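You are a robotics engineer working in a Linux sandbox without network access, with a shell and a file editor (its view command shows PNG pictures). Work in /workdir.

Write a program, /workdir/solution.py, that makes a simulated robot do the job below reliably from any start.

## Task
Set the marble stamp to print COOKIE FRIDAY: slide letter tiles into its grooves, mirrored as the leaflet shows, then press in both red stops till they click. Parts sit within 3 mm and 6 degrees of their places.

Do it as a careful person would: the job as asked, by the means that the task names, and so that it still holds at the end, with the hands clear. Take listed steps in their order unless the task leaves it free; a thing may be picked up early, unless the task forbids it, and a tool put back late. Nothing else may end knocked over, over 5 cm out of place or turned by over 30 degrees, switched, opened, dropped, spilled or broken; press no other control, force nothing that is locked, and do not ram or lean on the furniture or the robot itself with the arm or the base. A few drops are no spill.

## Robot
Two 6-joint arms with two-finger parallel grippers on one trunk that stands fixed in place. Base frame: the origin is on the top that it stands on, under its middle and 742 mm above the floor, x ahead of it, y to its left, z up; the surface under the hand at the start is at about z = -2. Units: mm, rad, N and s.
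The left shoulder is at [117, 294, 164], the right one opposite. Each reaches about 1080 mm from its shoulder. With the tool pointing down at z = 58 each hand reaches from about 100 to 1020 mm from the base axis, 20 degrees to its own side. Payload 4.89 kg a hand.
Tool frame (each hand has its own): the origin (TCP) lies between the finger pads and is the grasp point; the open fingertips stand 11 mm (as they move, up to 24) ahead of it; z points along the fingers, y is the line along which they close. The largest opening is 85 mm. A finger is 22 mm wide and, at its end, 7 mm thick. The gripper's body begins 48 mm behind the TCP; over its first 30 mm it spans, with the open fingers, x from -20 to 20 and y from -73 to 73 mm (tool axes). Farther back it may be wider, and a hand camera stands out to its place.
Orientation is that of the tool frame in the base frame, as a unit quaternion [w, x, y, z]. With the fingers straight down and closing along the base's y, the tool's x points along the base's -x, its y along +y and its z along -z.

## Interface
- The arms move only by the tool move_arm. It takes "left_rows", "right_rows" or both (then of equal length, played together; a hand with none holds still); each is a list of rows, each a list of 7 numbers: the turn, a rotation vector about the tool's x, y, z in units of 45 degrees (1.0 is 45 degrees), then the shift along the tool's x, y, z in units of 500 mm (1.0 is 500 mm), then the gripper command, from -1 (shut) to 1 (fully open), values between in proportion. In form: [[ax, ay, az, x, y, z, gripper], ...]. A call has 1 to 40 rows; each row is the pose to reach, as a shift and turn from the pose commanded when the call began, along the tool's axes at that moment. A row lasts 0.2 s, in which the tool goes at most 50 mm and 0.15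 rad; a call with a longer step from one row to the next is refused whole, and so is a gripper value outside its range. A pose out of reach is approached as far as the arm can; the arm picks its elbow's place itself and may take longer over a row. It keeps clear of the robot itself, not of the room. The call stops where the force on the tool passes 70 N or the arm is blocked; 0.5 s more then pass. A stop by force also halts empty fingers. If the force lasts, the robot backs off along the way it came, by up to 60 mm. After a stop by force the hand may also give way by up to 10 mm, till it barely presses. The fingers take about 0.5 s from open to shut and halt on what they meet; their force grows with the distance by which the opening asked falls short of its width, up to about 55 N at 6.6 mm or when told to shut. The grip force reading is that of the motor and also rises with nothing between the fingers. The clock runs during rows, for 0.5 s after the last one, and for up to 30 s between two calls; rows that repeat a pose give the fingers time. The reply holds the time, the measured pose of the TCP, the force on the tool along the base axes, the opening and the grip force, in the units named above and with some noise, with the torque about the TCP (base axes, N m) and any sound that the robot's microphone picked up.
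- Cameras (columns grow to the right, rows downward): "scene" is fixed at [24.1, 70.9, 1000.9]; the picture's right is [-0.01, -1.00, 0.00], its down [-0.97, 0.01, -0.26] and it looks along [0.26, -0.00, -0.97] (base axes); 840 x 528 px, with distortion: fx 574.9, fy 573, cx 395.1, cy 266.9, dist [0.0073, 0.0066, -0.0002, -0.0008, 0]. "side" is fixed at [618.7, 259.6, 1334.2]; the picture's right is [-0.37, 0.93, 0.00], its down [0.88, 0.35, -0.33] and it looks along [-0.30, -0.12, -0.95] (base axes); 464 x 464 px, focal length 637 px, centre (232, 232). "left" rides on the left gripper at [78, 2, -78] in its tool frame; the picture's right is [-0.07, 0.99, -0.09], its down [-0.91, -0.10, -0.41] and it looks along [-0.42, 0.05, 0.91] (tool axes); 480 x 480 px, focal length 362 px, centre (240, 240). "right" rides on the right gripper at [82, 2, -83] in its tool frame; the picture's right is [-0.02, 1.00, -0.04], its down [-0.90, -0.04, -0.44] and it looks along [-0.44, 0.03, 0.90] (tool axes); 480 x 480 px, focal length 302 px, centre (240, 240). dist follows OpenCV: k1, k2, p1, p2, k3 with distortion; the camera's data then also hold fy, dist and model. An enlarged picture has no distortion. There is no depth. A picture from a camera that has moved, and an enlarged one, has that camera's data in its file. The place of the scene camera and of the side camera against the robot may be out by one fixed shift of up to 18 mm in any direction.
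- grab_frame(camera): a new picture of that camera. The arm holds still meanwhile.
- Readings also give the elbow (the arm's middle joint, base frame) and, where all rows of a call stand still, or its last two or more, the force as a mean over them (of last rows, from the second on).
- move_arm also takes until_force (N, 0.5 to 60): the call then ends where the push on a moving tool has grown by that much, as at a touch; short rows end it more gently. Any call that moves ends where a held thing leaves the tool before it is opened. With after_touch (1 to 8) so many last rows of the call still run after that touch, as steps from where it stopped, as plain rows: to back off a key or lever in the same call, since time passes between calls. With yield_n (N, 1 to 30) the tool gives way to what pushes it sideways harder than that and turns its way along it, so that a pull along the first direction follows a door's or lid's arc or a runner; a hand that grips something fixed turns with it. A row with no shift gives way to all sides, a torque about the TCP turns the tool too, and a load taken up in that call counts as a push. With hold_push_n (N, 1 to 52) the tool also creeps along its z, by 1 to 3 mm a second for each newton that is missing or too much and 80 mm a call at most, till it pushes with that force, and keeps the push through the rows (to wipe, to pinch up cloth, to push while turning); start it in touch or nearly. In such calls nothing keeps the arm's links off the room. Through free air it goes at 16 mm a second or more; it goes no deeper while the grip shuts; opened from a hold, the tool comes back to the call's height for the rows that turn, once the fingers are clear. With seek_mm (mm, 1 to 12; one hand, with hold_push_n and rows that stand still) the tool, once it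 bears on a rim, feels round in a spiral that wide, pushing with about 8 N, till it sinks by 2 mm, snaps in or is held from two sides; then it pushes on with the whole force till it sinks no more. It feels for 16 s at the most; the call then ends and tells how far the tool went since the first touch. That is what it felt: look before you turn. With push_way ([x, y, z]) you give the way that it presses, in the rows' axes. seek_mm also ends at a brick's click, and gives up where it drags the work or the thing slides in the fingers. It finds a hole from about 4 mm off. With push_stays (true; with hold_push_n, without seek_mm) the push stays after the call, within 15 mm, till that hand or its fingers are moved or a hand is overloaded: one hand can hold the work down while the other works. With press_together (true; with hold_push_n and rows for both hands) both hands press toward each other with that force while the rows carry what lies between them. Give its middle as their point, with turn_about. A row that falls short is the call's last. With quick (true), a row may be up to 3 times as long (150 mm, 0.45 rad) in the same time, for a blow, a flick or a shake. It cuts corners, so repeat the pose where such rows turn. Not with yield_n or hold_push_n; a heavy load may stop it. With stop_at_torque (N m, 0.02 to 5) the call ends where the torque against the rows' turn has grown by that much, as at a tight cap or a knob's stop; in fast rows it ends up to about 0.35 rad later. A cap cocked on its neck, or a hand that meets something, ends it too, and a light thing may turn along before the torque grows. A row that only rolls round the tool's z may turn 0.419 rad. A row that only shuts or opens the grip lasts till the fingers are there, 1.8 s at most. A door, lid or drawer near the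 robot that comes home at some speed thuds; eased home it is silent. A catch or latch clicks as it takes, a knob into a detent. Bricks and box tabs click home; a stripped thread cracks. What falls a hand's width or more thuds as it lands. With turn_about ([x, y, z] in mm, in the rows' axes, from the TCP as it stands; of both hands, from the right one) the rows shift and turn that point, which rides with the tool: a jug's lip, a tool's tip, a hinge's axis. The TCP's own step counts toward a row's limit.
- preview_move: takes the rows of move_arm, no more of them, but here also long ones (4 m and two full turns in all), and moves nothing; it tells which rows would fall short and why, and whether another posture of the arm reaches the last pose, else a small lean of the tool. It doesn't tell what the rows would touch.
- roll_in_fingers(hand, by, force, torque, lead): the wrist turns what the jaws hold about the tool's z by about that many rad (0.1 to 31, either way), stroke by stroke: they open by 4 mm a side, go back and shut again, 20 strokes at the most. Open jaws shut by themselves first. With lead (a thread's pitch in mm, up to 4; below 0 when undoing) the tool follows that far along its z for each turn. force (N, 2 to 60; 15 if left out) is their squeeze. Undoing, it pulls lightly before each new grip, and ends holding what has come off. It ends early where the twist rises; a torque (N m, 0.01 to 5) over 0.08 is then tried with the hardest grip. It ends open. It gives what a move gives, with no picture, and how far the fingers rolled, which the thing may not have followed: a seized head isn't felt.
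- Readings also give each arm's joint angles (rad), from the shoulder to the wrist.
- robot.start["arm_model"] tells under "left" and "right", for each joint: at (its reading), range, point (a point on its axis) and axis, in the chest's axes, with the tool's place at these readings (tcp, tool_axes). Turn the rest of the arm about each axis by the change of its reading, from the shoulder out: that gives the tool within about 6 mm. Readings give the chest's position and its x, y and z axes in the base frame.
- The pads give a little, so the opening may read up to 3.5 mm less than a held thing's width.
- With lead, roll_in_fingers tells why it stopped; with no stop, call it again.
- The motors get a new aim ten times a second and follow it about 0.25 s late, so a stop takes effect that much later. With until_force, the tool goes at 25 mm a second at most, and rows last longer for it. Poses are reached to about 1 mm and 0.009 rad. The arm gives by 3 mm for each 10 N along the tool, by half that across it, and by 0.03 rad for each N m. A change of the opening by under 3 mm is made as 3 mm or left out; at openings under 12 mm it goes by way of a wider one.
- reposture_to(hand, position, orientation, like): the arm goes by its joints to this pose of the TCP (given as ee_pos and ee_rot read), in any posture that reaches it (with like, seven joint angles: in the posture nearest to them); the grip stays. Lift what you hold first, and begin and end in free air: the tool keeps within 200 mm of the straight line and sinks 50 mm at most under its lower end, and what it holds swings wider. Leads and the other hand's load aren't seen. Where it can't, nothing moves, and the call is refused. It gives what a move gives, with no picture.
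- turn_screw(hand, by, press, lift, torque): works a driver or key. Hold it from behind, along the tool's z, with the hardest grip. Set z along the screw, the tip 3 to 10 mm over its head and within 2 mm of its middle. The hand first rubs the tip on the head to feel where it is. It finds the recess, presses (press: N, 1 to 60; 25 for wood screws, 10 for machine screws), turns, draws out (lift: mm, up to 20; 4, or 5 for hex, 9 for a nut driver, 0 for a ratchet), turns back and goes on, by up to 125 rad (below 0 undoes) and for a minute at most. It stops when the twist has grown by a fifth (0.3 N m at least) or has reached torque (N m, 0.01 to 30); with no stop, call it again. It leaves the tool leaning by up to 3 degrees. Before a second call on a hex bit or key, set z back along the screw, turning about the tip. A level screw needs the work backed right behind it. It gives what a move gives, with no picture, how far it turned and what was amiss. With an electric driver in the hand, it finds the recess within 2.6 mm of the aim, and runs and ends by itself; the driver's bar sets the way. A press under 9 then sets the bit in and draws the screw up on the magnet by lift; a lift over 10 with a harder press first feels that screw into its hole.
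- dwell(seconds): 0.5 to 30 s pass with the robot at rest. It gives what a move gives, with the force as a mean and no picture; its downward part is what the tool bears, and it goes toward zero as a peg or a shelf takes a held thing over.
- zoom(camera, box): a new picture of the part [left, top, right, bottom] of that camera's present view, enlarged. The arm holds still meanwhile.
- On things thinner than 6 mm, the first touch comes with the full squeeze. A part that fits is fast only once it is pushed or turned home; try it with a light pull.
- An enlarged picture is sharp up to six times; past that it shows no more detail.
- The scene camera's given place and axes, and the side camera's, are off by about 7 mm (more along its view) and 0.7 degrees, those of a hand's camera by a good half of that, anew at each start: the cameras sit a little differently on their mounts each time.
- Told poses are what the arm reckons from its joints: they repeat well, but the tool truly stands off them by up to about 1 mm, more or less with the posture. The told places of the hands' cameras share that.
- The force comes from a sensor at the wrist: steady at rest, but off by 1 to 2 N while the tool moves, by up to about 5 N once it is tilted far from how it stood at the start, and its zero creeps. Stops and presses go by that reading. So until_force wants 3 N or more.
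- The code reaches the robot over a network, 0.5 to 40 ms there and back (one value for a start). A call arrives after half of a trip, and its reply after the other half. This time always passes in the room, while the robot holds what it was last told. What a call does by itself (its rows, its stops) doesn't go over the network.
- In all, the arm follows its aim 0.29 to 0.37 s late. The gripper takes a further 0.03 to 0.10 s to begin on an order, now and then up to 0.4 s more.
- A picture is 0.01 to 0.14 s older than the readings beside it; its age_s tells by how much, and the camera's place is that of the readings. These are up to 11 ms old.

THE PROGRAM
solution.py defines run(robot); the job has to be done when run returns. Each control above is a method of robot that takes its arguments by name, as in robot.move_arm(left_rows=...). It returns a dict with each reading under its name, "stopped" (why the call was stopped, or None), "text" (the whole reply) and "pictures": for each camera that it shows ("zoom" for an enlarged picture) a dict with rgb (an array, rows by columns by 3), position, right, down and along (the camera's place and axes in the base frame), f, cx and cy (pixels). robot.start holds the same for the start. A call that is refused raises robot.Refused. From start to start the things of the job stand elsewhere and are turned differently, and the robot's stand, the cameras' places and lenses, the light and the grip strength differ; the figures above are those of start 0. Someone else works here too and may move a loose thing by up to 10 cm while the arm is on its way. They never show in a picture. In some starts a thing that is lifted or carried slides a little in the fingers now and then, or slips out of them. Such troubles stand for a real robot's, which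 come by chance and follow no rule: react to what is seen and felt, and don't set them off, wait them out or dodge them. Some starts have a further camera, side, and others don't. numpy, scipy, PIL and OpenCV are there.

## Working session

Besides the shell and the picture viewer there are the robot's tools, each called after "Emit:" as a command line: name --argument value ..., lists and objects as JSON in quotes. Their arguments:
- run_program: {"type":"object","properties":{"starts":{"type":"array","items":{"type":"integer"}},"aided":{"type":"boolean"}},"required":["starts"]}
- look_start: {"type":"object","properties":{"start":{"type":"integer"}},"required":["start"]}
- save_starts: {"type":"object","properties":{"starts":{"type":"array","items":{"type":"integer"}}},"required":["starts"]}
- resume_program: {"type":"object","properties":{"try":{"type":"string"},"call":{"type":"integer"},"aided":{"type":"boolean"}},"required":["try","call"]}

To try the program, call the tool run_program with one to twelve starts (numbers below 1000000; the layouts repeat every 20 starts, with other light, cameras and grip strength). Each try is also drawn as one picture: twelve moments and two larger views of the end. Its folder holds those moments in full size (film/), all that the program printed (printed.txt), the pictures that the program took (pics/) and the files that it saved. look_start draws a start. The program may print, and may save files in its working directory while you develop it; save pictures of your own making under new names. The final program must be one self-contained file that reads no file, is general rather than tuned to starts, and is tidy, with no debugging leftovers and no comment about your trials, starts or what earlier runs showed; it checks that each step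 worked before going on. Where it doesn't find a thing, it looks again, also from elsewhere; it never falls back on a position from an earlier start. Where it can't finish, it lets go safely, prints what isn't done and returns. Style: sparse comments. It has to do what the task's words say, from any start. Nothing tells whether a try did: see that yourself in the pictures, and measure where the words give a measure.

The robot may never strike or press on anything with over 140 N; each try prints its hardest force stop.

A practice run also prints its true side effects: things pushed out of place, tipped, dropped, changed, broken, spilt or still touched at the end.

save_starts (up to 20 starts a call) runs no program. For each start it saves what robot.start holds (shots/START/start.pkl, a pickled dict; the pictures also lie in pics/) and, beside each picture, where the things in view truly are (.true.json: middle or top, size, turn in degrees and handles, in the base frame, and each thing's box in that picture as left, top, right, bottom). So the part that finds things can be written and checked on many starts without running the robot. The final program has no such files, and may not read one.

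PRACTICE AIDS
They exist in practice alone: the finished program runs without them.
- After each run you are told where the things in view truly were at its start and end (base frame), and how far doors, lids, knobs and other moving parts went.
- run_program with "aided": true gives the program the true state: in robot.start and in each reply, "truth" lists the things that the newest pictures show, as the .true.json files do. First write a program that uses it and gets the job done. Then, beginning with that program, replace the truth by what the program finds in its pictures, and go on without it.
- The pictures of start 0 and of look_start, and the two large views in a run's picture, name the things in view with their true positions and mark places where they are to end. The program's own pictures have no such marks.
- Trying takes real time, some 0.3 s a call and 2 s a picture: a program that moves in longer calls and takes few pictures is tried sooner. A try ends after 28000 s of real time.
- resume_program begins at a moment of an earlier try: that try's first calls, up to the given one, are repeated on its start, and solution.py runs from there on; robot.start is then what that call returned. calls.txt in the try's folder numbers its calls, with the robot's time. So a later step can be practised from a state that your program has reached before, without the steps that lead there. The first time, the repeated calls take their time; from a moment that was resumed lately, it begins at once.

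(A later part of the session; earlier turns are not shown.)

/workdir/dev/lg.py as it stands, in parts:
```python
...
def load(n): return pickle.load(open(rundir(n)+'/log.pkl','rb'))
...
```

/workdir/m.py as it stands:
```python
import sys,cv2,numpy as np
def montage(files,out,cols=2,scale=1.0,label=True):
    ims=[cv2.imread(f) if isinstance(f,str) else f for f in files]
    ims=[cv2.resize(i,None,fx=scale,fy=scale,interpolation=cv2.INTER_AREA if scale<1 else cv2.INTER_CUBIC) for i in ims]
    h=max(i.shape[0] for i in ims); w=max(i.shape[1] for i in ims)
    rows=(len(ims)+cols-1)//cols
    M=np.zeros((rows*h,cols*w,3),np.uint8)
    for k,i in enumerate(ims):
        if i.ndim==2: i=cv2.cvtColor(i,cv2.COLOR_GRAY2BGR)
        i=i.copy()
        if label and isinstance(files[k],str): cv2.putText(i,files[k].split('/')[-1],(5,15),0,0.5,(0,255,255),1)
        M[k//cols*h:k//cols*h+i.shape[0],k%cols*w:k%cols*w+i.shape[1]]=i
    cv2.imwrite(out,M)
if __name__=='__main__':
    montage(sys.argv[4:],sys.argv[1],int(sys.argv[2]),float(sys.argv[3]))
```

```bash
cd /workdir && cat src/b_hand.py src/c_scene.py
```

```text
# ---------------------------------------------------------------- hands

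def camera_pose(picture):
    pose = shift(*picture['position'])
    pose[:3, :3] = np.column_stack([picture['right'], picture['down'], picture['along']])
    return pose


def finger_bodies(width):
    """Convex covers of the gripper, in the tool frame."""
    inner = width / 2 - 0.5
    slices = [[(12, inner, inner + 9, FINGERTIP + 0.5), (12, inner, inner + 17, 17),
               (12, inner, inner + 17, -16)],
              [(15, inner, inner + 27, -2), (21, inner - 4, 76, -48)],
              [(22, 0, 76, -46), (40, 0, 76, -75)]]
    return [[(a * x, side * y, z) for x, near, far, z in body for a in (-1, 1) for y in (near, far)]
            for body in slices for side in (-1, 1)]


class Hand:
    # The line of sight used for looking at things: clear of the fingers, in the tool frame.
    SIGHT = unit(np.array([-0.23, 0.0, 1.0]))
    PLUMB = 0.23

    def __init__(self, robot, name, readings):
        self.robot, self.name, self.readings = robot, name, readings
        self.side = 1 if name == 'left' else -1
        self.aim, self.samples = self.pose, 3
        self.opening, self.still = min(self.width, 85.0), True
        self.mount = inv(self.pose) @ camera_pose(readings['pictures'][name])
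        self.camera_error = np.zeros(6)
        arm = readings['arm_model'][name]
        self.base = np.add(readings['chest position'], arm['point'][0])[:2]
        outward = np.subtract(arm['point'][-1], arm['point'][0])
        self.crank = moved(turn(z=-arm['at'][0] * arm['axis'][0][2]), outward)[1]

    @property
    def pose(self):
        pose = shift(*self.readings[f'{self.name}_ee_pos'])
        pose[:3, :3] = Rotation.from_quat(np.roll(self.readings[f'{self.name}_ee_rot'], -1)).as_matrix()
        return pose

    @property
    def width(self):
        return self.readings[f'{self.name}_width']

    def span(self, point):
        return norm(point[:2] - self.base)

    def bearing(self, point):
        return np.arctan2(*(point[:2] - self.base)[::-1])

    def azimuth(self, pose):
        wrist = moved(pose, (0, 0, -242))
        return self.bearing(wrist) - np.arcsin(np.clip(self.crank / self.span(wrist), -1, 1))

    def coordinates(self, pose):
        """Place, lean and heading; the heading is counted so that the wrist does not wind up."""
        lean, azimuth = lean_of(pose, (0, 0, -1)), self.azimuth(pose)
        yaw = heading(turn(*-lean) @ pose @ DOWN)
        return np.r_[place_of(pose), lean[:2], azimuth + wrap(yaw - azimuth)]

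    def path(self, goals, step, turn_step):
        poses, start = [], self.coordinates(self.aim)
        for goal in goals:
            way = self.coordinates(goal) - start
            count = int(max(norm(way[:3]) / step, (norm(way[3:5]) + abs(way[5])) / turn_step)) + 1
            for at in start + np.arange(1, count + 1)[:, None] / count * way:
                poses.append(shift(*at[:3]) @ turn(*at[3:5]) @ turn(z=at[5]) @ DOWN)
            start = start + way
        return poses

    def rows(self, poses):
        rows, last = [], np.zeros(3)
        for pose in poses:
            offset, angle = np.split(change_of(inv(self.aim) @ pose), 2)
            last = min((angle + k * 2 * np.pi * unit(angle) for k in (0, -1)), key=lambda a: norm(a - last))
            rows.append(np.r_[last * 4 / np.pi, offset / 500, self.opening / 42.5 - 1].tolist())
        return {f'{self.name}_rows': rows}

    def reaches(self, *goals):
        try:
            reply = self.robot.preview_move(**self.rows(self.path(goals, 200, 0.7)))
        except self.robot.Refused:
            return False
        return f'{self.name} hand would fall short' not in reply

    def move(self, *goals, width=None, step=45.0, rest=0, **options):
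        """Goes through the goals, perhaps against something; gives the last reply."""
        if width is not None:
            self.opening = float(np.clip(width, 0, 85))
        poses = self.path(goals or [self.aim], step, 0.145)
        poses += poses[-1:] * rest
        self.still = rest >= 2
        while poses:
            turns = [norm(change_of(inv(self.aim) @ pose)[3:]) for pose in poses[:40]]
            count = next((k for k, angle in enumerate(turns) if angle > 2.9), len(turns))
            reply = self.robot.move_arm(**self.rows(poses[:count]), **options)
            self.readings.update(reply)
            self.aim, poses = poses[count - 1], poses[count:]
            if reply['stopped']:
                self.aim, self.samples = self.pose, 1
                break
        return reply

    def go(self, *goals, **options):
        """Goes through free air."""
        reply = self.move(*goals, **options)
        miss = change_of(inv(self.aim) @ self.pose)
        if reply['stopped'] or norm(miss[:3]) > 8 or norm(miss[3:]) > 0.06:
            self.aim, self.samples = self.pose, 1
            raise Trouble(f'the {self.name} hand did not get there ({reply["stopped"]})')
        # After a stop, the commanded pose is only known as the mean of the readings since.
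        self.samples = min(self.samples + 1, 12)
        self.aim = self.aim @ nudge(miss / self.samples)

    def feel(self, *goals, **options):
        """Goes through the goals and gives the force on the tool at rest."""
        reply = self.move(*goals, rest=3, **options)
        if reply['stopped']:
            raise Trouble(f'the {self.name} hand was stopped ({reply["stopped"]})')
        return np.array(reply[f'{self.name}_contact_force'])

    def rise(self, z):
        if self.aim[2, 3] < z - 2:
            self.go(at_height(self.aim, z))

    def park(self, tuck=0.0):
        swing = shift(*self.base) @ turn(z=-self.side * tuck)
        goal = swing @ shift(385, self.crank, 560 if tuck else 470) @ DOWN
        if norm(place_of(goal) - place_of(self.aim)) > 5:
            self.go(at_height(self.aim, max(self.aim[2, 3], 340)), goal)

    def facing(self, point, yaw, pitch, distance):
        """The tool pose from which the camera sees the point."""
        offset = place_of(self.mount) + distance * self.SIGHT
        return shift(*point) @ turn(z=yaw) @ DOWN @ turn(y=pitch) @ shift(*-offset)

    def look(self, point, half):
        """An enlarged picture of what lies within half of the point."""
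        if not self.still:
            self.readings.update(self.robot.dwell(seconds=0.5))
            self.still = True
        lens = self.robot.start['pictures'][self.name]
        wide = View(lens['rgb'], self.pose @ self.mount @ nudge(self.camera_error), lens['f'],
                    (lens['cx'], lens['cy']))
        size = np.array(wide.blind.shape[::-1])
        radius = int(np.clip(half * wide.pixels_per_mm(point), size.min() / 12, size.min() / 2))
        u, v = np.clip(wide.project(point), radius, size - radius).astype(int).tolist()
        reply = self.robot.zoom(camera=self.name, box=[u - radius, v - radius, u + radius, v + radius])
        picture = reply['pictures']['zoom']
        view = View(picture['rgb'], camera_pose(picture) @ nudge(self.camera_error), picture['f'],
                    (picture['cx'] - 0.5, picture['cy'] - 0.5))
        return view.without([moved(self.pose, body) for body in finger_bodies(self.width)])


# ---------------------------------------------------------------- the scene

@dataclass(eq=False)
class Part:
    shape: Shape
    pose: np.ndarray

    @property
    def middle(self):
        return moved(self.pose, self.shape.middle)


class Scene:
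    """What is known of the stamp and the loose parts, and the ways of finding it out."""

    def __init__(self, hands):
        self.hands = hands
        self.stamp, self.measured = None, False
        self.boards, self.loose, self.seated, self.leads = [], [], [], []

    @property
    def scale(self):
        return scale_of(self.stamp)

    @property
    def table(self):
        return moved(self.stamp, (0, 0, -STAMP_HEIGHT))[2]

    def make_way(self, hand, tuck=0.0):
        for other in self.hands:
            if other is not hand:
                other.park(tuck)

    def from_above(self, point, half, distance, sidesteps=(0,), hands=None):
        """Pictures straight down on the point, and the hand that took them."""
        for hand in hands or sorted(self.hands, key=lambda h: h.span(point)):
            over = hand.facing(point, hand.bearing(point), Hand.PLUMB, distance)
            goals = [over @ shift(y=sidestep) for sidestep in sidesteps]
            clear = at_height(hand.aim, max(hand.aim[2, 3], min(over[2, 3], 320)))
            self.make_way(hand)
            if hand.reaches(clear, *goals):
                hand.go(clear, goals[0], rest=2)
                views = [hand.look(point, half)]
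                for goal in goals[1:]:
                    hand.go(goal, rest=2)
                    views.append(hand.look(point, half))
                return views, hand
        return [], None

    def fit_stamp(self, view, pose, spread, reaches, slack, parts=()):
        covers = [slot.shape.bulk(pose @ slot.pose) for slot in self.seated]
        covers += [part.shape.bulk(part.pose) for part in parts]
        return fit(view.without(covers), STAMP, pose, spread, reaches, slack)

    def find_stamp(self, hands=None):
        places = [(x, y, STAMP_HEIGHT - 4) for x, y in ((310, 20), (310, 190), (310, -150), (460, 20))]
        if self.measured:
            places = [place_of(self.stamp)] + [(x, y, self.stamp[2, 3]) for x, y, _ in places]
        spread = (9, 9, 0, 0, 0, 0.1, 0 if self.measured else 0.05)
        for middle in np.array(places):
            views, hand = self.from_above(middle, 250, 520, hands=hands)
            for guess in STAMP.guesses(views[0], middle, 250) if views else ():
                view = hand.look(place_of(guess), 110)
                sizes = [self.scale / scale_of(guess)] if self.measured else [0.97, 1.03]
                fits = [self.fit_stamp(view, guess @ turn(z=flip) @ grow(size), spread, (3, 2, 1.5, 1), 10)
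                        for flip in (0, np.pi) for size in sizes]
                pose, support = max(fits, key=lambda item: item[1])
                if support > 0.55:
                    self.stamp = pose
                    return
        raise Trouble('the stamp was not found')

    def track_stamp(self, view, parts=()):
        pose, support = self.fit_stamp(view, self.stamp, (3, 3, 0, 0, 0, 0.02, 0), (1.5, 1, 0.7), 8, parts)
        if support > 0.45:
            self.stamp = pose
        return support > 0.45

    def calibrate(self):
        """Looks at the stamp from two sides and touches it, for its size and the cameras' errors."""
        sightings = []
        for hand in sorted(self.hands, key=lambda h: norm(h.aim[:2, 3] - self.stamp[:2, 3])):
            self.make_way(hand)
            azimuth = hand.azimuth(rigid(self.stamp) @ DOWN)
            one, other = np.clip(np.array([-1, 1]) * hand.side * np.pi / 2, azimuth - 2.8, azimuth + 2.8)
            for yaw, distance, sidestep in ((one, 340, 80), (one, 340, -80), (one, 190, 0),
                                            (other, 340, 0), (other, 190, 0)):
                goal = hand.facing(place_of(self.stamp), yaw, 0, distance) @ shift(y=sidestep)
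                if not hand.reaches(goal):
                    continue
                hand.go(goal, width=85, rest=2)
                view = hand.look(place_of(self.stamp), 105)
                pose, _ = fit(view, STAMP, self.stamp, (9, 9, 0, 0, 0, 0.1, 0.05), (3, 2, 1.5), 18)
                pose, support = fit(view, STAMP, pose, (3, 3, 3, 0.02, 0.02, 0.02, 0), (1.2, 0.8))
                if support > 0.5:
                    told = view.pose @ inv(nudge(hand.camera_error))
                    sightings.append((self.hands.index(hand), told, Match(view, STAMP, pose, 0.8)))
                    self.reconcile(sightings)
            if sum(self.hands[k] is hand for k, _, _ in sightings) < 4:
                raise Trouble('the stamp was not seen well enough')
            if not self.measured:
                self.touch_stamp(hand)
                self.reconcile(sightings)

    def touch_stamp(self, hand):
        over = shift(*(moved(self.stamp, (20, 0, 0)) + (0, 0, FINGERTIP + 22) - place_of(hand.aim))) @ hand.aim
        hand.go(over, width=0, rest=2)
        if not hand.move(shift(z=-40) @ over, step=2, until_force=4)['stopped']:
            raise Trouble('the stamp was not felt')
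        hand.feel(shift(z=-1) @ hand.aim)
        self.stamp, self.measured = at_height(self.stamp, hand.pose[2, 3] - FINGERTIP), True
        hand.go(shift(z=60) @ over)

    def reconcile(self, sightings):
        start = self.stamp

        def errors(values):
            cameras, wobbles = values[7:19].reshape(2, 6), values[19:].reshape(-1, 6)
            return np.concatenate([
                match.errors(match.view.pose @ inv(told @ nudge(cameras[k] + wobble)) @ varied(start, values))
                for (k, told, match), wobble in zip(sightings, wobbles)])

        spread = np.r_[20, 20, 0 if self.measured else 6, 0, 0, 0.2, 0.1,
                       np.tile(np.repeat([4, 0.007], 3), 2),
                       np.tile(np.repeat([0.3, 0.001], 3), len(sightings))]
        values = np.zeros(len(spread))
        values[7:19] = np.concatenate([hand.camera_error for hand in self.hands])
        for softness in (10, 1, 0.3, 0.2):
            values = solve(errors, values, spread, softness)
        self.stamp = varied(start, values)
        for hand, error in zip(self.hands, values[7:19].reshape(2, 6)):
            hand.camera_error = error
        D('recon', S(self.stamp), (values[7:19].reshape(2, 6) * [1, 1, 1, 1e3, 1e3, 1e3]).round(1).tolist(), (values[19:].reshape(-1, 6).std(0) * [1, 1, 1, 1e3, 1e3, 1e3]).round(2))

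    def find_boards(self):
        for side in (-1, 1):
            middle = np.array([self.stamp[0, 3] - 40, self.stamp[1, 3] + 250 * side, self.table + BOARD_HEIGHT])
            for view in self.from_above(middle, 270, 520)[0]:
                rgb = cv2.GaussianBlur(view.rgb, (0, 0), 2)
                brown = ((rgb[..., 0] > 1.12 * rgb[..., 1:].max(2) + 3) & (view.blind == 0)).astype(np.uint8)
                brown = cv2.morphologyEx(brown, cv2.MORPH_CLOSE, np.ones((15, 15)))
                for outline in cv2.findContours(brown, cv2.RETR_EXTERNAL, cv2.CHAIN_APPROX_SIMPLE)[0]:
                    centre, sides, _ = cv2.minAreaRect(outline)
                    sides = np.array(sides) / view.pixels_per_mm(middle)
                    board = view.meet(np.array(centre), middle[2])
                    if 100 < sides.min() and sides.max() < 280 and all(norm(board - b) > 100 for b in self.boards):
                        self.boards.append(board)
                        self.survey(board, 120)

    def survey(self, middle, half):
        middle = np.array([*middle[:2], self.table + BOARD_HEIGHT + 10])
        views, _ = self.from_above(middle, half + 15, 420, (-55, 55))
        if views:
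            self.note(views, middle, half)

    def note(self, views, middle, half):
        self.loose = [part for part in self.loose if norm((part.middle - middle)[:2]) > half - 10]
        for shapes in (list(TILES.values()), [STOP]):
            for place in blobs(views[0], shapes[0].tone, middle, half):
                part = self.identify(views, shapes, place)
                if part:
                    self.loose = [p for p in self.loose if norm(p.middle - part.middle) > 12] + [part]

    def identify(self, views, shapes, place):
        options = [(shape, shift(*place) @ turn(z=yaw) @ grow(self.scale) @ shift(*-shape.middle))
                   for shape in shapes for yaw in np.radians(np.arange(0, 360 / shape.symmetry, 15))]
        score, shape, pose = spot(views[0], options, 7, 1.5)
        if score < 0.55:
            return None
        scores, shapes, poses = zip(*[examine(view, shape, pose, 10) for view in views])
        best = np.argmax(scores)
        middles = [moved(pose, shape.middle) for pose in poses]
        middle = crossing([(view.eye, middle) for view, middle in zip(views, middles)])
        if min(scores) < 0.5 or max(scores) < 0.7:
            return None
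        return Part(shapes[best], shift(*(middle - middles[best])) @ poses[best])

    def levelled(self, part):
        """The part's pose, set down on the surface that it most nearly rests on."""
        levels = self.table + np.array([0, BOARD_HEIGHT])
        level = levels[abs(levels - part.pose[2, 3]).argmin()]
        return at_height(part.pose, level) if abs(level - part.pose[2, 3]) < 6 else part.pose

    def confirm(self, hand, part):
        """Looks closely at a part under the hand and corrects its pose."""
        score, shape, pose = examine(hand.look(part.middle, 26), part.shape, self.levelled(part), 7, 0.7)
        if score < 0.6:
            self.lose(part)
            raise Trouble(f'the {part.shape.name} is no longer there')
        expected, part.shape, part.pose = part.shape, shape, pose
        if shape is not expected:
            raise Trouble(f'that is not a {expected.name}')

    def lose(self, part, *places):
        self.loose = [other for other in self.loose if other is not part]
        self.leads += [part.middle, *places]

    def find(self, shape):
        places = self.leads[::-1] + self.boards
        self.leads = []
        while True:
            known = [part for part in self.loose if part.shape is shape]
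            if known:
                return min(known, key=lambda part: norm(part.middle - place_of(self.stamp)))
            if not places:
                raise Trouble(f'no {shape.name} was found')
            self.survey(places.pop(0), 130)
```

```bash
cd /workdir && cat src/d_job.py src/y_log.py dev/lg.py
```

```text
# ---------------------------------------------------------------- the job

GRIP_HEIGHT = FINGERTIP + 8.5
GRIP_LAG = 4.0


def clearance(tool, opening, parts):
    """How near the open fingers come to any of the parts, seen from above."""
    least = np.inf
    for part in parts:
        ring = part.shape.body.points[1]
        dots = dotted(list(zip(ring, np.roll(ring, 1, 0))), 2)[:, :3]
        x, y, _ = abs(moved(inv(tool) @ part.pose, np.vstack([ring, dots]))).T
        for half, thickness in ((11, 7.5), (7.5, 15)):
            least = min(least, np.maximum(x - half, y - opening / 2 - thickness).min())
    return least


class Job:
    def __init__(self, robot):
        readings = dict(robot.start)
        self.hands = [Hand(robot, name, readings) for name in ('left', 'right')]
        self.scene = Scene(self.hands)
        self.slots = [Part(TILES[letter], shift(GROOVE_END + (k + 0.5) * PITCH, y, -GROOVE_DEPTH))
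                      for word, y in zip(WORDS, (GROOVE_Y, -GROOVE_Y)) for k, letter in enumerate(word[::-1])]
        self.slots += [Part(STOP, shift(HOLE_X, y, -GROOVE_DEPTH)) for y in (GROOVE_Y, -GROOVE_Y)]

    def work(self):
        for hand in self.hands:
            hand.rise(340)
        self.scene.find_stamp()
        self.scene.calibrate()
        self.scene.find_boards()
        D('parts', ''.join(sorted(p.shape.name[-1] for p in self.scene.loose)), [round(float(p.pose[2, 3] - self.scene.table), 1) for p in self.scene.loose])
        for slot in self.slots:
            self.fill(slot)
        for hand in self.hands:
            hand.park()

    def fill(self, slot):
        for _ in range(3):
            try:
                D('=== fill', slot.shape.name)
                part = self.scene.find(slot.shape)
                hand, grip = self.pick(part, slot)
                grip = self.carry(hand, part, grip, slot)
                (self.press_in if slot.shape is STOP else self.slide_in)(hand, part, grip, slot)
                self.scene.loose.remove(part)
                self.scene.seated.append(slot)
                return
            except Trouble as trouble:
                if 'no longer' not in str(trouble):
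                    raise
        raise Trouble(f'the {slot.shape.name} would not go in')

    def grip(self, lag, flip):
        """The tool's pose in the frame of the part that it holds."""
        return grow(1 / self.scene.scale) @ shift(lag, 0, GRIP_HEIGHT) @ turn(z=flip) @ DOWN

    def opening(self, shape):
        return shape.width * self.scene.scale + 6

    def holds(self, hand, shape):
        return abs(hand.width - shape.width * self.scene.scale) < 2.5

    def close(self, hand, shape):
        hand.move(width=shape.width * self.scene.scale - 7, rest=1)
        return self.holds(hand, shape)

    def lookout(self, slot, grip):
        """The tool's pose over the stamp from which the mouth of the groove is in view."""
        x = ENTRY_X if grip[0, 0] < 0 else HOLE_X + 5
        return self.scene.stamp @ shift(x, slot.pose[1, 3], 12) @ grip

    def route(self, start, slot, grip):
        """From a pick to the lookout, round the front of the stamp rather than over it."""
        stamp, end = self.scene.stamp, self.lookout(slot, grip)
        z = (stamp @ shift(z=22) @ grip)[2, 3]
        if moved(inv(stamp), place_of(start))[0] < STAMP_X:
            first, second = moved(stamp, [(-70, -70, 0), (70, -70, 0)])
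        else:
            second = moved(stamp, (STAMP_X + 15, slot.pose[1, 3], 0))
            first = (place_of(start) + second) / 2
        return [shift(*place[:2] - pose[:2, 3], z - pose[2, 3]) @ pose
                for place, pose in ((place_of(start), start), (first, start), (second, end),
                                    (place_of(end), end))] + [end]

    def choose_grip(self, part, slot):
        scene, shape = self.scene, part.shape
        neighbours = [other for other in scene.loose if other is not part and norm(other.middle - part.middle) < 70]
        open_ground = scene.boards + [place_of(scene.stamp)]
        near, far = sorted(self.hands, key=lambda hand: hand.span(part.middle))
        for hand, tuck in ((near, 0), (far, 0), (far, 0.6), (far, 1.0)):
            if hand.span(part.middle) < 225:
                continue
            options = []
            for k, flip, lag in product(range(shape.symmetry), (0, np.pi),
                                        [GRIP_LAG] if shape is STOP else [2, -2, 5, -5]):
                twist, grip = turn(z=2 * np.pi * k / shape.symmetry), self.grip(lag, flip)
                tool, seated = scene.levelled(part) @ twist @ grip, scene.stamp @ slot.pose @ grip
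                yaws = [hand.coordinates(pose)[5] for pose in (tool, seated)]
                if max(abs(yaws[0] - hand.azimuth(tool)), abs(yaws[1] - hand.azimuth(seated))) > 2.97:
                    continue
                overhang = min(norm((place_of(tool @ hand.mount) - place)[:2]) for place in open_ground)
                cost = (3 * max(0, 2 - clearance(tool, self.opening(shape), neighbours))
                        + max(0, overhang - 90) / 15 + 0.3 * abs(yaws[0] - yaws[1]) + 0.05 * abs(lag - 1)
                        + (5 * (flip == 0) if shape is STOP else 0.2 * (flip != 0)))
                options.append((cost, twist, grip, tool, seated))
            if tuck:
                hand.park()
            scene.make_way(hand, tuck)
            for cost, twist, grip, tool, seated in sorted(options, key=lambda option: option[0]):
                if hand.reaches(*self.approach(hand, tool), tool, *self.route(tool, slot, grip), seated):
                    D('grip', hand.name, tuck, 'cost %.1f' % cost, place_of(grip).round(1), grip[0, 0] > 0)
                    return hand, twist, grip
        raise Trouble(f'the {shape.name} is out of reach')

    def approach(self, hand, tool):
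        z = np.clip(hand.aim[2, 3], self.scene.table + 185, 320)
        return [at_height(hand.aim, max(z, hand.aim[2, 3])), at_height(tool, z), shift(z=28) @ tool]

    def pick(self, part, slot):
        hand, twist, grip = self.choose_grip(part, slot)
        hand.go(*self.approach(hand, self.scene.levelled(part) @ twist @ grip),
                width=self.opening(part.shape), rest=2)
        seen = part.pose
        self.scene.confirm(hand, part)
        part.pose = part.pose @ twist
        if part.shape.symmetry > 1:
            unit_turn = 2 * np.pi / part.shape.symmetry
            part.pose = part.pose @ turn(z=unit_turn * round((heading(seen @ twist) - heading(part.pose)) / unit_turn))
        tool = part.pose @ grip
        if hand.move(shift(z=20) @ tool, tool, step=5, until_force=6)['stopped'] or not self.close(hand, part.shape):
            self.scene.lose(part)
            raise Trouble(f'the {part.shape.name} was not gripped')
        return hand, grip

    def carry(self, hand, part, grip, slot):
        """Takes the part to the lookout; gives the grip as it is seen there."""
        scene = self.scene
        hand.go(*self.route(hand.aim, slot, grip), step=25, rest=2)
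        expected = hand.pose @ inv(grip)
        view = hand.look(moved(expected, part.shape.middle), 24)
        view = view.crop(moved(expected, part.shape.middle), 24, 10)
        spread = (0.5, 0.5, 0.3, 0.004, 0.004, 0 if part.shape is STOP else 0.01, 0)
        part.pose, support = fit(view, part.shape, expected, spread, slack=2.5)
        if support < 0.5 or not self.holds(hand, part.shape):
            raise Trouble(f'the {part.shape.name} has slipped')
        if not scene.track_stamp(hand.look(moved(scene.stamp, (45, 0, 0)), 62), [part]):
            raise Trouble('the stamp has moved')
        return inv(part.pose) @ hand.pose

    def slide_in(self, hand, part, grip, slot):
        scene, y = self.scene, slot.pose[1, 3]

        def at(x, z, aside=0.0):
            return scene.stamp @ shift(x, y + aside, z) @ grip

        for aside in (0, 0.5, -0.5, 0, 1, -1, 1.6, -1.6):
            free = hand.feel(at(ENTRY_X, 6, aside), at(ENTRY_X, 2, aside), step=10)
            if (hand.feel(at(ENTRY_X, -2.5, aside), step=2.5) - free)[2] < 3:
                break
        else:
            raise Trouble('the tile does not enter the groove')
        hand.move(at(ENTRY_X, 0.3 - GROOVE_DEPTH))
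        hand.move(width=self.opening(part.shape), rest=1)
        grip = self.grip(GRIP_LAG, 0 if grip[0, 0] < 0 else np.pi)
        hand.move(at(ENTRY_X, -GROOVE_DEPTH))
        if not self.close(hand, part.shape):
            raise Trouble('the tile was not gripped')
        floor = moved(inv(scene.stamp), place_of(hand.pose @ inv(grip)))[2] - 0.5
        before = scene.stamp
        hand.feel(at(ENTRY_X - 3, floor), at(ENTRY_X - 18, floor), step=4)
        part.pose = hand.pose @ inv(grip)
        if (not scene.track_stamp(hand.look(moved(scene.stamp, (35, 0, 0)), 70), [part])
                or norm(place_of(scene.stamp) - place_of(before)) > 3):
            raise Trouble('the tile sticks')
        hand.feel(at(slot.pose[0, 3] - 0.6, floor), step=9)
        hand.move(width=self.opening(part.shape), rest=1)
        hand.go(shift(z=60) @ hand.aim, rest=2)
        self.check(hand, part, slot)

    def check(self, hand, part, slot):
        scene = self.scene
        part.pose = scene.stamp @ slot.pose
        view = hand.look(moved(scene.stamp, (slot.pose[0, 3], 0, 0)), 75)
        if not scene.track_stamp(view, [part]):
            raise Trouble('the stamp has moved')
        score, shape, part.pose = examine(view, slot.shape, scene.stamp @ slot.pose, 5)
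        D('seat', shape.name, '%.2f' % score, change_of(inv(scene.stamp @ slot.pose) @ part.pose).round(2))

    def press_in(self, hand, part, grip, slot):
        scene = self.scene

        def at(z, along=0.0, aside=0.0):
            return scene.stamp @ slot.pose @ shift(along, aside, z) @ grip

        hand.go(at(14, 3))
        for along, aside in [(0, 0), *circle(1.2, 6), *circle(2.2, 8)]:
            free = hand.feel(at(7, along, aside), step=4)
            if (hand.feel(at(2, along, aside), step=2.5) - free)[2] < 3.5:
                break
        else:
            raise Trouble('the stop does not enter its hole')
        for depth in np.arange(1, 22, 2.0):
            reply = hand.move(at(-depth, along, aside), rest=1)
            if 'snap' in str(reply.get('heard')) or reply['stopped'] or reply[f'{hand.name}_contact_force'][2] - free[2] > 52:
                break
        hand.move(at(-0.5, along, aside))
        hand.move(width=self.opening(part.shape), rest=1)
        hand.go(shift(z=60) @ hand.aim, rest=2)
        self.check(hand, part, slot)


def run(robot):
    job = Job(robot)
    try:
        job.work()
    except (Trouble, robot.Refused) as trouble:
        print('Not done:', trouble)


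def S(p): return '%s yaw %.2f s %.4f lean %s' % (place_of(p).round(2), np.degrees(heading(p)), scale_of(p), np.degrees(lean_of(p))[:2].round(1))
import pickle, traceback, sys
_LOG = []; _TXT = []; _CALLS = [0]
def D(*a): _TXT.append('[%d] ' % _CALLS[0] + ' '.join(str(x) for x in a))
def _who(k=2):
    f = sys._getframe(k); o = []
    while f and len(o) < 2:
        if f.f_code.co_name not in ('<listcomp>', 'examine', 'move', 'go', 'feel', '<lambda>', '<genexpr>'): o.append(f.f_code.co_name)
        f = f.f_back
    return '<'.join(o)
_look0, _fit0, _move0, _reach0, _run0 = Hand.look, fit, Hand.move, Hand.reaches, run
def _look(self, point, half):
    v = _look0(self, point, half); _CALLS[0] += 1
    _LOG.append(dict(kind='view', rgb=v.rgb.astype(np.uint8), id=id(v.rgb), keep=None, pose=v.pose, f=v.focal, c=v.centre, tool=self.pose, width=self.width, hand=self.name, fix=self.camera_error.copy(), point=np.array(point), half=half, who=_who(), fits=[], call=_CALLS[0]))
    return v
def fit(v, shape, pose, *a, **k):
    r = _fit0(v, shape, pose, *a, **k)
    i = next(i for i in range(len(_LOG) - 1, -1, -1) if _LOG[i]['pose'] is v.pose)
    _LOG[i]['fits'].append(dict(name=getattr(shape, 'name', 'stamp'), start=pose, pose=r[0], support=r[1], args=(a, k), blind=np.packbits(v.blind), who=_who()))
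    d = change_of(inv(rigid(pose)) @ rigid(r[0]))
    D('fit', i, _who(), getattr(shape, 'name', 'stamp'), 'sup %.2f' % r[1], 'd', d[:3].round(2), np.degrees(d[3:]).round(1), '->', place_of(r[0]).round(1), '%.1f' % np.degrees(heading(r[0])))
    return r
_exam0 = examine
def examine(*a, **k):
    r = _exam0(*a, **k); D('exam', _who(), r[1].name, '%.2f' % r[0], S(r[2])); return r
np.set_printoptions(suppress=True, linewidth=200)
def _move(self, *g, **k):
    goal = g[-1] if g else self.aim
    r = _move0(self, *g, **k); d = change_of(inv(rigid(goal)) @ self.pose)
    D('mv', self.name[0], _who(), 't', r['clock'], place_of(goal).round(1), 'e', d[:3].round(2), (d[3:] * 1000).round(0), 'F', r[self.name + '_contact_force'], 'M', r[self.name + '_moment'], 'w', self.width, r['stopped'] or '', r.get('heard', ''))
    return r
class _Robot:
    def __init__(s, r): s.r, s.start, s.Refused = r, r.start, r.Refused
    def __getattr__(s, n):
        def f(**k):
            if n != 'zoom': _CALLS[0] += 1
            try: r = getattr(s.r, n)(**k)
            except s.Refused as e: D('REFUSED', n, e); raise
            if n == 'preview_move' and any('short' in x for x in r): D('short', _who(), r['text'][:300].replace('\n', ' '))
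            return r
        return f
Hand.look, Hand.move = _look, _move
def _init(self, *a): Exception.__init__(self, *a); D('TROUBLE', _who(), *a)
Trouble.__init__ = _init
def run(robot):
    try: _run0(_Robot(robot))
    except Exception: print(traceback.format_exc()[-700:])
    pickle.dump(_LOG, open('log.pkl', 'wb')); open('trace.txt', 'w').write('\n'.join(_TXT) + '\n')
    print('\n'.join([t[:130] for t in _TXT if 'TROUBLE' in t or 'REFUSED' in t][:6]))
import sys,pickle,glob,time; sys.path[:0]=['.','src']
import numpy as np
np.set_printoptions(suppress=True,linewidth=200)
exec(''.join(open(f).read() for f in sorted(glob.glob('src/[a-m]_*.py'))))
from m import montage
def S(p): return '%s yaw %.2f s %.4f lean %s'%(place_of(p).round(2),np.degrees(heading(p)),scale_of(p),np.degrees(lean_of(p))[:2].round(1))
def rundir(n): return glob.glob('runs/%03d_start%s'%(int(str(n).split('/')[0]),(str(n).split('/')+['*'])[1]))[0]
def load(n): return pickle.load(open(rundir(n)+'/log.pkl','rb'))
def V(e): return View(e['rgb'],e['pose'],e['f'],e['c']).without([moved(e['tool'],b) for b in finger_bodies(e['width'])])
def SH(n): return STAMP if n=='stamp' else STOP if 'stop' in n else TILES[n[-1]]
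def over(v,items,txt=''):
    im=np.clip(v.rgb,0,255).astype(np.uint8)[:,:,::-1].copy()
    cs,_=cv2.findContours(v.blind,1,1); cv2.drawContours(im,cs,-1,(255,0,255),1)
    for sh,pose in items:
        d=sh.edges(v,pose); q=v.project(moved(pose,d[:,:3]))
        for q in q[v.shows(q)]: cv2.circle(im,tuple(int(a) for a in np.round(q*16)),10,(0,0,255) if sh is not STOP else (0,255,0),-1,cv2.LINE_AA,4)
    cv2.putText(im,txt,(3,16),0,.6,(0,255,255),2); return im
if __name__=='__main__':
    L=load(sys.argv[1]); ims=[]
    idx=eval('np.r_[%s]'%sys.argv[2]) if sys.argv[2][0] in '-0123456789' else [i for i,e in enumerate(L) if sys.argv[2] in e['who']]
    for i in idx:
        if i>=len(L): break
        e=L[i]; F=e['fits']; v=V(e)
        st=[f for f in F if f['name']=='stamp']; F=[f for f in F if f['name']!='stamp']+([max(st,key=lambda f:f['support'])] if st else [])
        if F and F[-1]['blind'].size*8==v.blind.size: v.blind=np.unpackbits(F[-1]['blind']).reshape(v.blind.shape)
        ims.append(over(v,[(SH(f['name']),f['pose']) for f in F],'%d %s %s'%(i%len(L),e['who'][:12],' '.join('%s %.2f'%(f['name'][-1],f['support']) for f in F[-2:]))))
    montage(ims,'v/a.png',int(sys.argv[3]) if len(sys.argv)>3 else 4,float(sys.argv[4]) if len(sys.argv)>4 else .7)
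```

```bash
cd /workdir && ls runs runs/012* && tail -60 runs/012*/trace.txt | cut -c1-330 && python3 - <<'E'
import pickle,numpy as np
s=pickle.load(open('shots/0/start.pkl','rb'))
for k,v in s['arm_model'].items(): print(k,v)
E
```

```text
runs:
002_start9
003_start0
004_start0
006_start0
007_start0
008_start0
009_start0
010_start13
010_start16
010_start3
010_start6
010_start7
010_start8
011_start0
012_start0

runs/012_start0:
calls.txt
film
film.png
log.pkl
pics
printed.txt
solution.py
trace.txt
[78] mv l slide_in<fill t 103.7 [365.2 110.6  60.1] e [-0.34 -0.22 -0.18] [-0. -3.  2.] F [-0.4, -1.6, 2.5] M [0.07, -0.04, -0.01] w 17.7  
[79] mv l slide_in<fill t 104.9 [365.2 110.6  60.1] e [-0.34 -0.22 -0.18] [-2. -4.  2.] F [0.2, -0.4, 0.0] M [0.07, 0.03, -0.02] w 23.5  
[80] mv l slide_in<fill t 106.4 [365.2 110.6 120.1] e [-0.36 -0.52 -0.18] [-2. -4.  2.] F [-0.4, -0.3, -0.6] M [0.04, -0.09, -0.02] w 23.5  
[81] fit 22 fit_stamp<track_stamp stamp sup 0.94 d [-0.88  0.43  0.  ] [0.  0.  0.3] -> [340.1  55.8  33.8] -94.9
[81] fit 22 check<slide_in tile E sup 0.57 d [-0.18 -0.02  0.  ] [0.  0.  0.1] -> [365.1 114.7  28.1] -94.8
[81] exam check<slide_in tile E 0.81 [365.09 114.73  28.06] yaw -94.77 s 0.9572 lean [0. 0.]
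[81] seat tile E 0.81 [ 0.32 -0.6  -0.    0.    0.    0.  ]
[81] === fill tile I
[82] short reaches<choose_grip left hand would fall short: row 5, 6, 7, 8 (row 5: the arm would meet the other arm; short by 111.0 mm and 0.017 rad; another posture of the arm reaches the last pose)
[83] short reaches<choose_grip left hand would fall short: row 5, 6, 7, 8 (row 5: the arm would meet the other arm; short by 110.0 mm and 0.0 rad; another posture of the arm reaches the last pose)
[84] short reaches<choose_grip left hand would fall short: row 4, 5, 6, 7, 8 (row 4: the arm would meet the other arm; short by 4.0 mm and 0.017 rad; another posture of the arm reaches the last pose)
[85] short reaches<choose_grip left hand would fall short: row 5, 6, 7, 8 (row 5: the arm would meet the other arm; short by 107.0 mm and 0.0 rad; another posture of the arm reaches the last pose)
[86] short reaches<choose_grip left hand would fall short: row 5, 6, 7, 8 (row 5: the arm would meet the other arm; short by 110.0 mm and 0.0 rad; another posture of the arm reaches the last pose)
[87] short reaches<choose_grip left hand would fall short: row 5, 6, 7, 8 (row 5: the arm would meet the other arm; short by 111.0 mm and 0.017 rad; another posture of the arm reaches the last pose)
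[88] short reaches<choose_grip left hand would fall short: row 5, 6, 7, 8 (row 5: the arm would meet the other arm; short by 107.0 mm and 0.0 rad; another posture of the arm reaches the last pose)
[89] short reaches<choose_grip left hand would fall short: row 4, 5, 6, 7, 8 (row 4: the arm would meet the other arm; short by 4.0 mm and 0.017 rad; another posture of the arm reaches the last pose)
[90] short reaches<choose_grip left hand would fall short: row 4, 5, 6, 7, 8 (row 4: the arm would meet the other arm; short by 11.0 mm and 0.035 rad; another posture of the arm reaches the last pose)
[91] short reaches<choose_grip left hand would fall short: row 4, 5, 6, 7, 8 (row 4: the arm would meet the other arm; short by 13.0 mm and 0.052 rad; another posture of the arm reaches the last pose)
[92] short reaches<choose_grip left hand would fall short: row 4, 5, 6, 7, 8 (row 4: the arm would meet the other arm; short by 11.0 mm and 0.035 rad; another posture of the arm reaches the last pose)
[93] short reaches<choose_grip left hand would fall short: row 4, 5, 6, 7, 8 (row 4: the arm would meet the other arm; short by 13.0 mm and 0.052 rad; another posture of the arm reaches the last pose)
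[94] short reaches<choose_grip left hand would fall short: row 4, 5, 6, 7, 8 (row 4: the arm would meet the other arm; short by 13.0 mm and 0.052 rad; another posture of the arm reaches the last pose)
[95] short reaches<choose_grip left hand would fall short: row 4, 5, 6, 7, 8 (row 4: the arm would meet the other arm; short by 13.0 mm and 0.052 rad; another posture of the arm reaches the last pose)
[96] short reaches<choose_grip left hand would fall short: row 4, 5, 6, 7, 8 (row 4: the arm would meet the other arm; short by 14.0 mm and 0.052 rad; another posture of the arm reaches the last pose)
[97] short reaches<choose_grip left hand would fall short: row 4, 5, 6, 7, 8 (row 4: the arm would meet the other arm; short by 14.0 mm and 0.052 rad; another posture of the arm reaches the last pose)
[98] mv l park<choose_grip t 110.8 [444.9 285.9 470. ] e [-0.2  -0.26  0.2 ] [ 4. -2.  4.] F [-0.5, -0.1, -0.2] M [0.01, -0.09, -0.01] w 23.5  
[99] mv r park<make_way t 113.1 [301.9 -92.  560. ] e [-0.13  0.41  0.6 ] [ 0.  0. -1.] F [0.5, -0.2, -0.3] M [0.01, 0.04, -0.02] w 85.3  
[100] short reaches<choose_grip left hand would fall short: row 4, 5, 6, 7, 8, 9, 10, 11, 12, 13, 14, 15 (row 4: the arm would meet the other arm; short by 46.0 mm and 0.262 rad; another posture of the arm reaches the last pose)
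[101] short reaches<choose_grip left hand would fall short: row 4, 5, 6, 7, 8, 9, 10, 11, 12, 13, 14 (row 4: the arm would meet the other arm; short by 46.0 mm and 0.262 rad; another posture of the arm reaches the last pose)
[102] short reaches<choose_grip left hand would fall short: row 4, 5, 6, 7, 8, 9, 10, 11, 12, 13, 14, 15, 16 (row 4: the arm would meet the other arm; short by 46.0 mm and 0.262 rad; another posture of the arm reaches the last pose)
[103] short reaches<choose_grip left hand would fall short: row 4, 5, 6, 7, 8, 9, 10, 11, 12, 13, 14 (row 4: the arm would meet the other arm; short by 45.0 mm and 0.244 rad; another posture of the arm reaches the last pose)
[104] short reaches<choose_grip left hand would fall short: row 4, 5, 6, 7, 8, 9, 10, 11, 12, 13, 14, 15, 16, 17, 18, 19, 20, 21 (row 4: the arm would meet the other arm; short by 46.0 mm and 0.262 rad; another posture of the arm reaches the last pose)
[105] short reaches<choose_grip left hand would fall short: row 4, 5, 6, 7, 8, 9, 10, 11, 12, 13, 14, 15, 16, 17, 18, 19, 20, 21 (row 4: the arm would meet the other arm; short by 46.0 mm and 0.262 rad; another posture of the arm reaches the last pose)
[106] short reaches<choose_grip left hand would fall short: row 4, 5, 6, 7, 8, 9, 10, 11, 12, 13, 14, 15, 16, 17, 18, 19, 20, 21 (row 4: the arm would meet the other arm; short by 45.0 mm and 0.244 rad; another posture of the arm reaches the last pose)
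[107] short reaches<choose_grip left hand would fall short: row 4, 5, 6, 7, 8, 9, 10, 11, 12, 13, 14, 15, 16, 17, 18, 19, 20, 21 (row 4: the arm would meet the other arm; short by 46.0 mm and 0.262 rad; another posture of the arm reaches the last pose)
[108] short reaches<choose_grip left hand would fall short: row 4, 5, 6, 7, 8, 9, 10, 11, 12, 13 (row 4: the arm would meet the other arm; short by 137.0 mm and 0.035 rad; another posture of the arm reaches the last pose)
[109] short reaches<choose_grip left hand would fall short: row 4, 5, 6, 7, 8, 9, 10, 11, 12, 13 (row 4: the arm would meet the other arm; short by 138.0 mm and 0.035 rad; another posture of the arm reaches the last pose)
[110] short reaches<choose_grip left hand would fall short: row 4, 5, 6, 7, 8, 9, 10, 11, 12, 13 (row 4: the arm would meet the other arm; short by 137.0 mm and 0.035 rad; another posture of the arm reaches the last pose)
[111] short reaches<choose_grip left hand would fall short: row 4, 5, 6, 7, 8, 9, 10, 11, 12, 13 (row 4: the arm would meet the other arm; short by 139.0 mm and 0.035 rad; another posture of the arm reaches the last pose)
[112] short reaches<choose_grip left hand would fall short: row 4, 5, 6, 7, 8, 9, 10, 11, 12, 13 (row 4: the arm would meet the other arm; short by 138.0 mm and 0.035 rad; another posture of the arm reaches the last pose)
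[113] short reaches<choose_grip left hand would fall short: row 4, 5, 6, 7, 8, 9, 10, 11, 12, 13 (row 4: the arm would meet the other arm; short by 139.0 mm and 0.035 rad; another posture of the arm reaches the last pose)
[114] short reaches<choose_grip left hand would fall short: row 4, 5, 6, 7, 8, 9, 10, 11, 12, 13 (row 4: the arm would meet the other arm; short by 140.0 mm and 0.035 rad; another posture of the arm reaches the last pose)
[115] short reaches<choose_grip left hand would fall short: row 4, 5, 6, 7, 8, 9, 10, 11, 12, 13 (row 4: the arm would meet the other arm; short by 140.0 mm and 0.035 rad; another posture of the arm reaches the last pose)
[116] mv r park<make_way t 114.9 [155.1 -23.7 560. ] e [-0.14  0.27  0.2 ] [ 2.  1. -2.] F [0.5, 0.2, -0.4] M [-0.01, 0.06, 0.0] w 85.3  
[117] short reaches<choose_grip left hand would fall short: row 4, 5, 6, 7, 8, 9, 10, 11, 12, 13 (row 4: the arm would meet the other arm; short by 11.0 mm and 0.052 rad; another posture of the arm reaches the last pose)
[118] short reaches<choose_grip left hand would fall short: row 4, 5, 6, 7, 8, 9, 10, 11, 12, 13 (row 4: the arm would meet the other arm; short by 9.0 mm and 0.052 rad; another posture of the arm reaches the last pose)
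[119] short reaches<choose_grip left hand would fall short: row 4, 5, 6, 7, 8, 9, 10, 11, 12, 13 (row 4: the arm would meet the other arm; short by 12.0 mm and 0.07 rad; another posture of the arm reaches the last pose)
[120] short reaches<choose_grip left hand would fall short: row 4, 5, 6, 7, 8, 9, 10, 11, 12 (row 4: the arm would meet the other arm; short by 8.0 mm and 0.035 rad; another posture of the arm reaches the last pose)
[121] short reaches<choose_grip left hand would fall short: row 4, 5, 6, 7, 8, 9, 10, 11, 12, 13, 14 (row 4: the arm would meet the other arm; short by 9.0 mm and 0.052 rad; another posture of the arm reaches the last pose)
[122] short reaches<choose_grip left hand would fall short: row 4, 5, 6, 7, 8, 9, 10, 11, 12, 13, 14, 15 (row 4: the arm would meet the other arm; short by 11.0 mm and 0.052 rad; another posture of the arm reaches the last pose)
[123] short reaches<choose_grip left hand would fall short: row 4, 5, 6, 7, 8, 9, 10, 11, 12, 13, 14 (row 4: the arm would meet the other arm; short by 8.0 mm and 0.035 rad; another posture of the arm reaches the last pose)
[124] short reaches<choose_grip left hand would fall short: row 4, 5, 6, 7, 8, 9, 10, 11, 12, 13, 14, 15 (row 4: the arm would meet the other arm; short by 12.0 mm and 0.07 rad; another posture of the arm reaches the last pose)
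[125] short reaches<choose_grip left hand would fall short: row 4, 5, 6, 7, 8, 9, 10, 11 (row 4: the arm would meet the other arm; short by 101.0 mm and 0.017 rad; another posture of the arm reaches the last pose)
[126] short reaches<choose_grip left hand would fall short: row 4, 5, 6, 7, 8, 9, 10, 11, 12 (row 4: the arm would meet the other arm; short by 102.0 mm and 0.017 rad; another posture of the arm reaches the last pose)
[127] short reaches<choose_grip left hand would fall short: row 4, 5, 6, 7, 8, 9, 10, 11 (row 4: the arm would meet the other arm; short by 101.0 mm and 0.017 rad; another posture of the arm reaches the last pose)
[128] short reaches<choose_grip left hand would fall short: row 4, 5, 6, 7, 8, 9, 10, 11, 12 (row 4: the arm would meet the other arm; short by 104.0 mm and 0.017 rad; another posture of the arm reaches the last pose)
[129] short reaches<choose_grip left hand would fall short: row 4, 5, 6, 7, 8, 9, 10, 11, 12 (row 4: the arm would meet the other arm; short by 102.0 mm and 0.017 rad; another posture of the arm reaches the last pose)
[130] short reaches<choose_grip left hand would fall short: row 4, 5, 6, 7, 8, 9, 10, 11, 12 (row 4: the arm would meet the other arm; short by 104.0 mm and 0.017 rad; another posture of the arm reaches the last pose)
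[131] short reaches<choose_grip left hand would fall short: row 4, 5, 6, 7, 8, 9, 10, 11, 12 (row 4: the arm would meet the other arm; short by 105.0 mm and 0.017 rad; another posture of the arm reaches the last pose)
[132] short reaches<choose_grip left hand would fall short: row 4, 5, 6, 7, 8, 9, 10, 11, 12 (row 4: the arm would meet the other arm; short by 105.0 mm and 0.017 rad; another posture of the arm reaches the last pose)
[132] TROUBLE choose_grip<pick the tile I is out of reach
left {'at': [-0.4222, -0.30037, 0.0, 1.86331, 1.56312, 1.56975, -0.42272], 'range': [[-2.96706, 2.96706], [-1.65806, 1.95477], [0.0, 0.0], [0.03491, 2.86234], [-1.15192, 4.76475], [-2.96706, 2.96706], [-3.05433, 3.05433]], 'point': [[60.0, 420.0, 0.0], [116.6, 294.1, 0.0], [116.6, 294.1, 0.0], [-51.9, 362.1, 406.0], [305.7, 522.7, 409.1], [357.8, 406.9, 409.1], [449.0, 447.8, 309.1]], 'axis': [[0.0, 0.0, -1.0], [-0.4098, 0.9122, 0.0], [0.0, 0.0, 0.0], [-0.4098, 0.9122, 0.0], [0.4098, -0.9122, 0.0], [0.9122, 0.4098, 0.0002], [-0.0006, 0.0009, 1.0]], 'slides': [False, False, False, False, False, False, False], 'tcp': [449.1, 447.6, 167.1], 'tool_axes': [[-1.0, 0.0004, -0.0006], [0.0004, 1.0, -0.0009], [0.0006, -0.0009, -1.0]]}
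right {'at': [0.41644, 0.28693, 0.0, 1.4844, 1.77203, 1.5694, 0.41556], 'range': [[-2.96706, 2.96706], [-1.65806, 1.95477], [0.0, 0.0], [0.03491, 2.86234], [-1.15192, 4.76475], [-2.96706, 2.96706], [-3.05433, 3.05433]], 'point': [[60.0, -420.0, 0.0], [4.2, -293.8, 0.0], [4.2, -293.8, 0.0], [167.2, -364.9, 407.7], [518.5, -209.5, 329.6], [467.1, -93.4, 329.6], [558.6, -52.8, 229.6]], 'axis': [[0.0, 0.0, 1.0], [-0.4045, 0.9145, 0.0], [0.0, 0.0, 0.0], [-0.4045, 0.9145, 0.0], [0.4045, -0.9145, 0.0], [-0.9145, -0.4045, -0.0007], [0.0001, 0.0016, -1.0]], 'slides': [False, False, False, False, False, False, False], 'tcp': [558.6, -52.6, 87.6], 'tool_axes': [[-1.0, -0.0008, -0.0001], [-0.0008, 1.0, 0.0016], [0.0001, 0.0016, -1.0]]}
```

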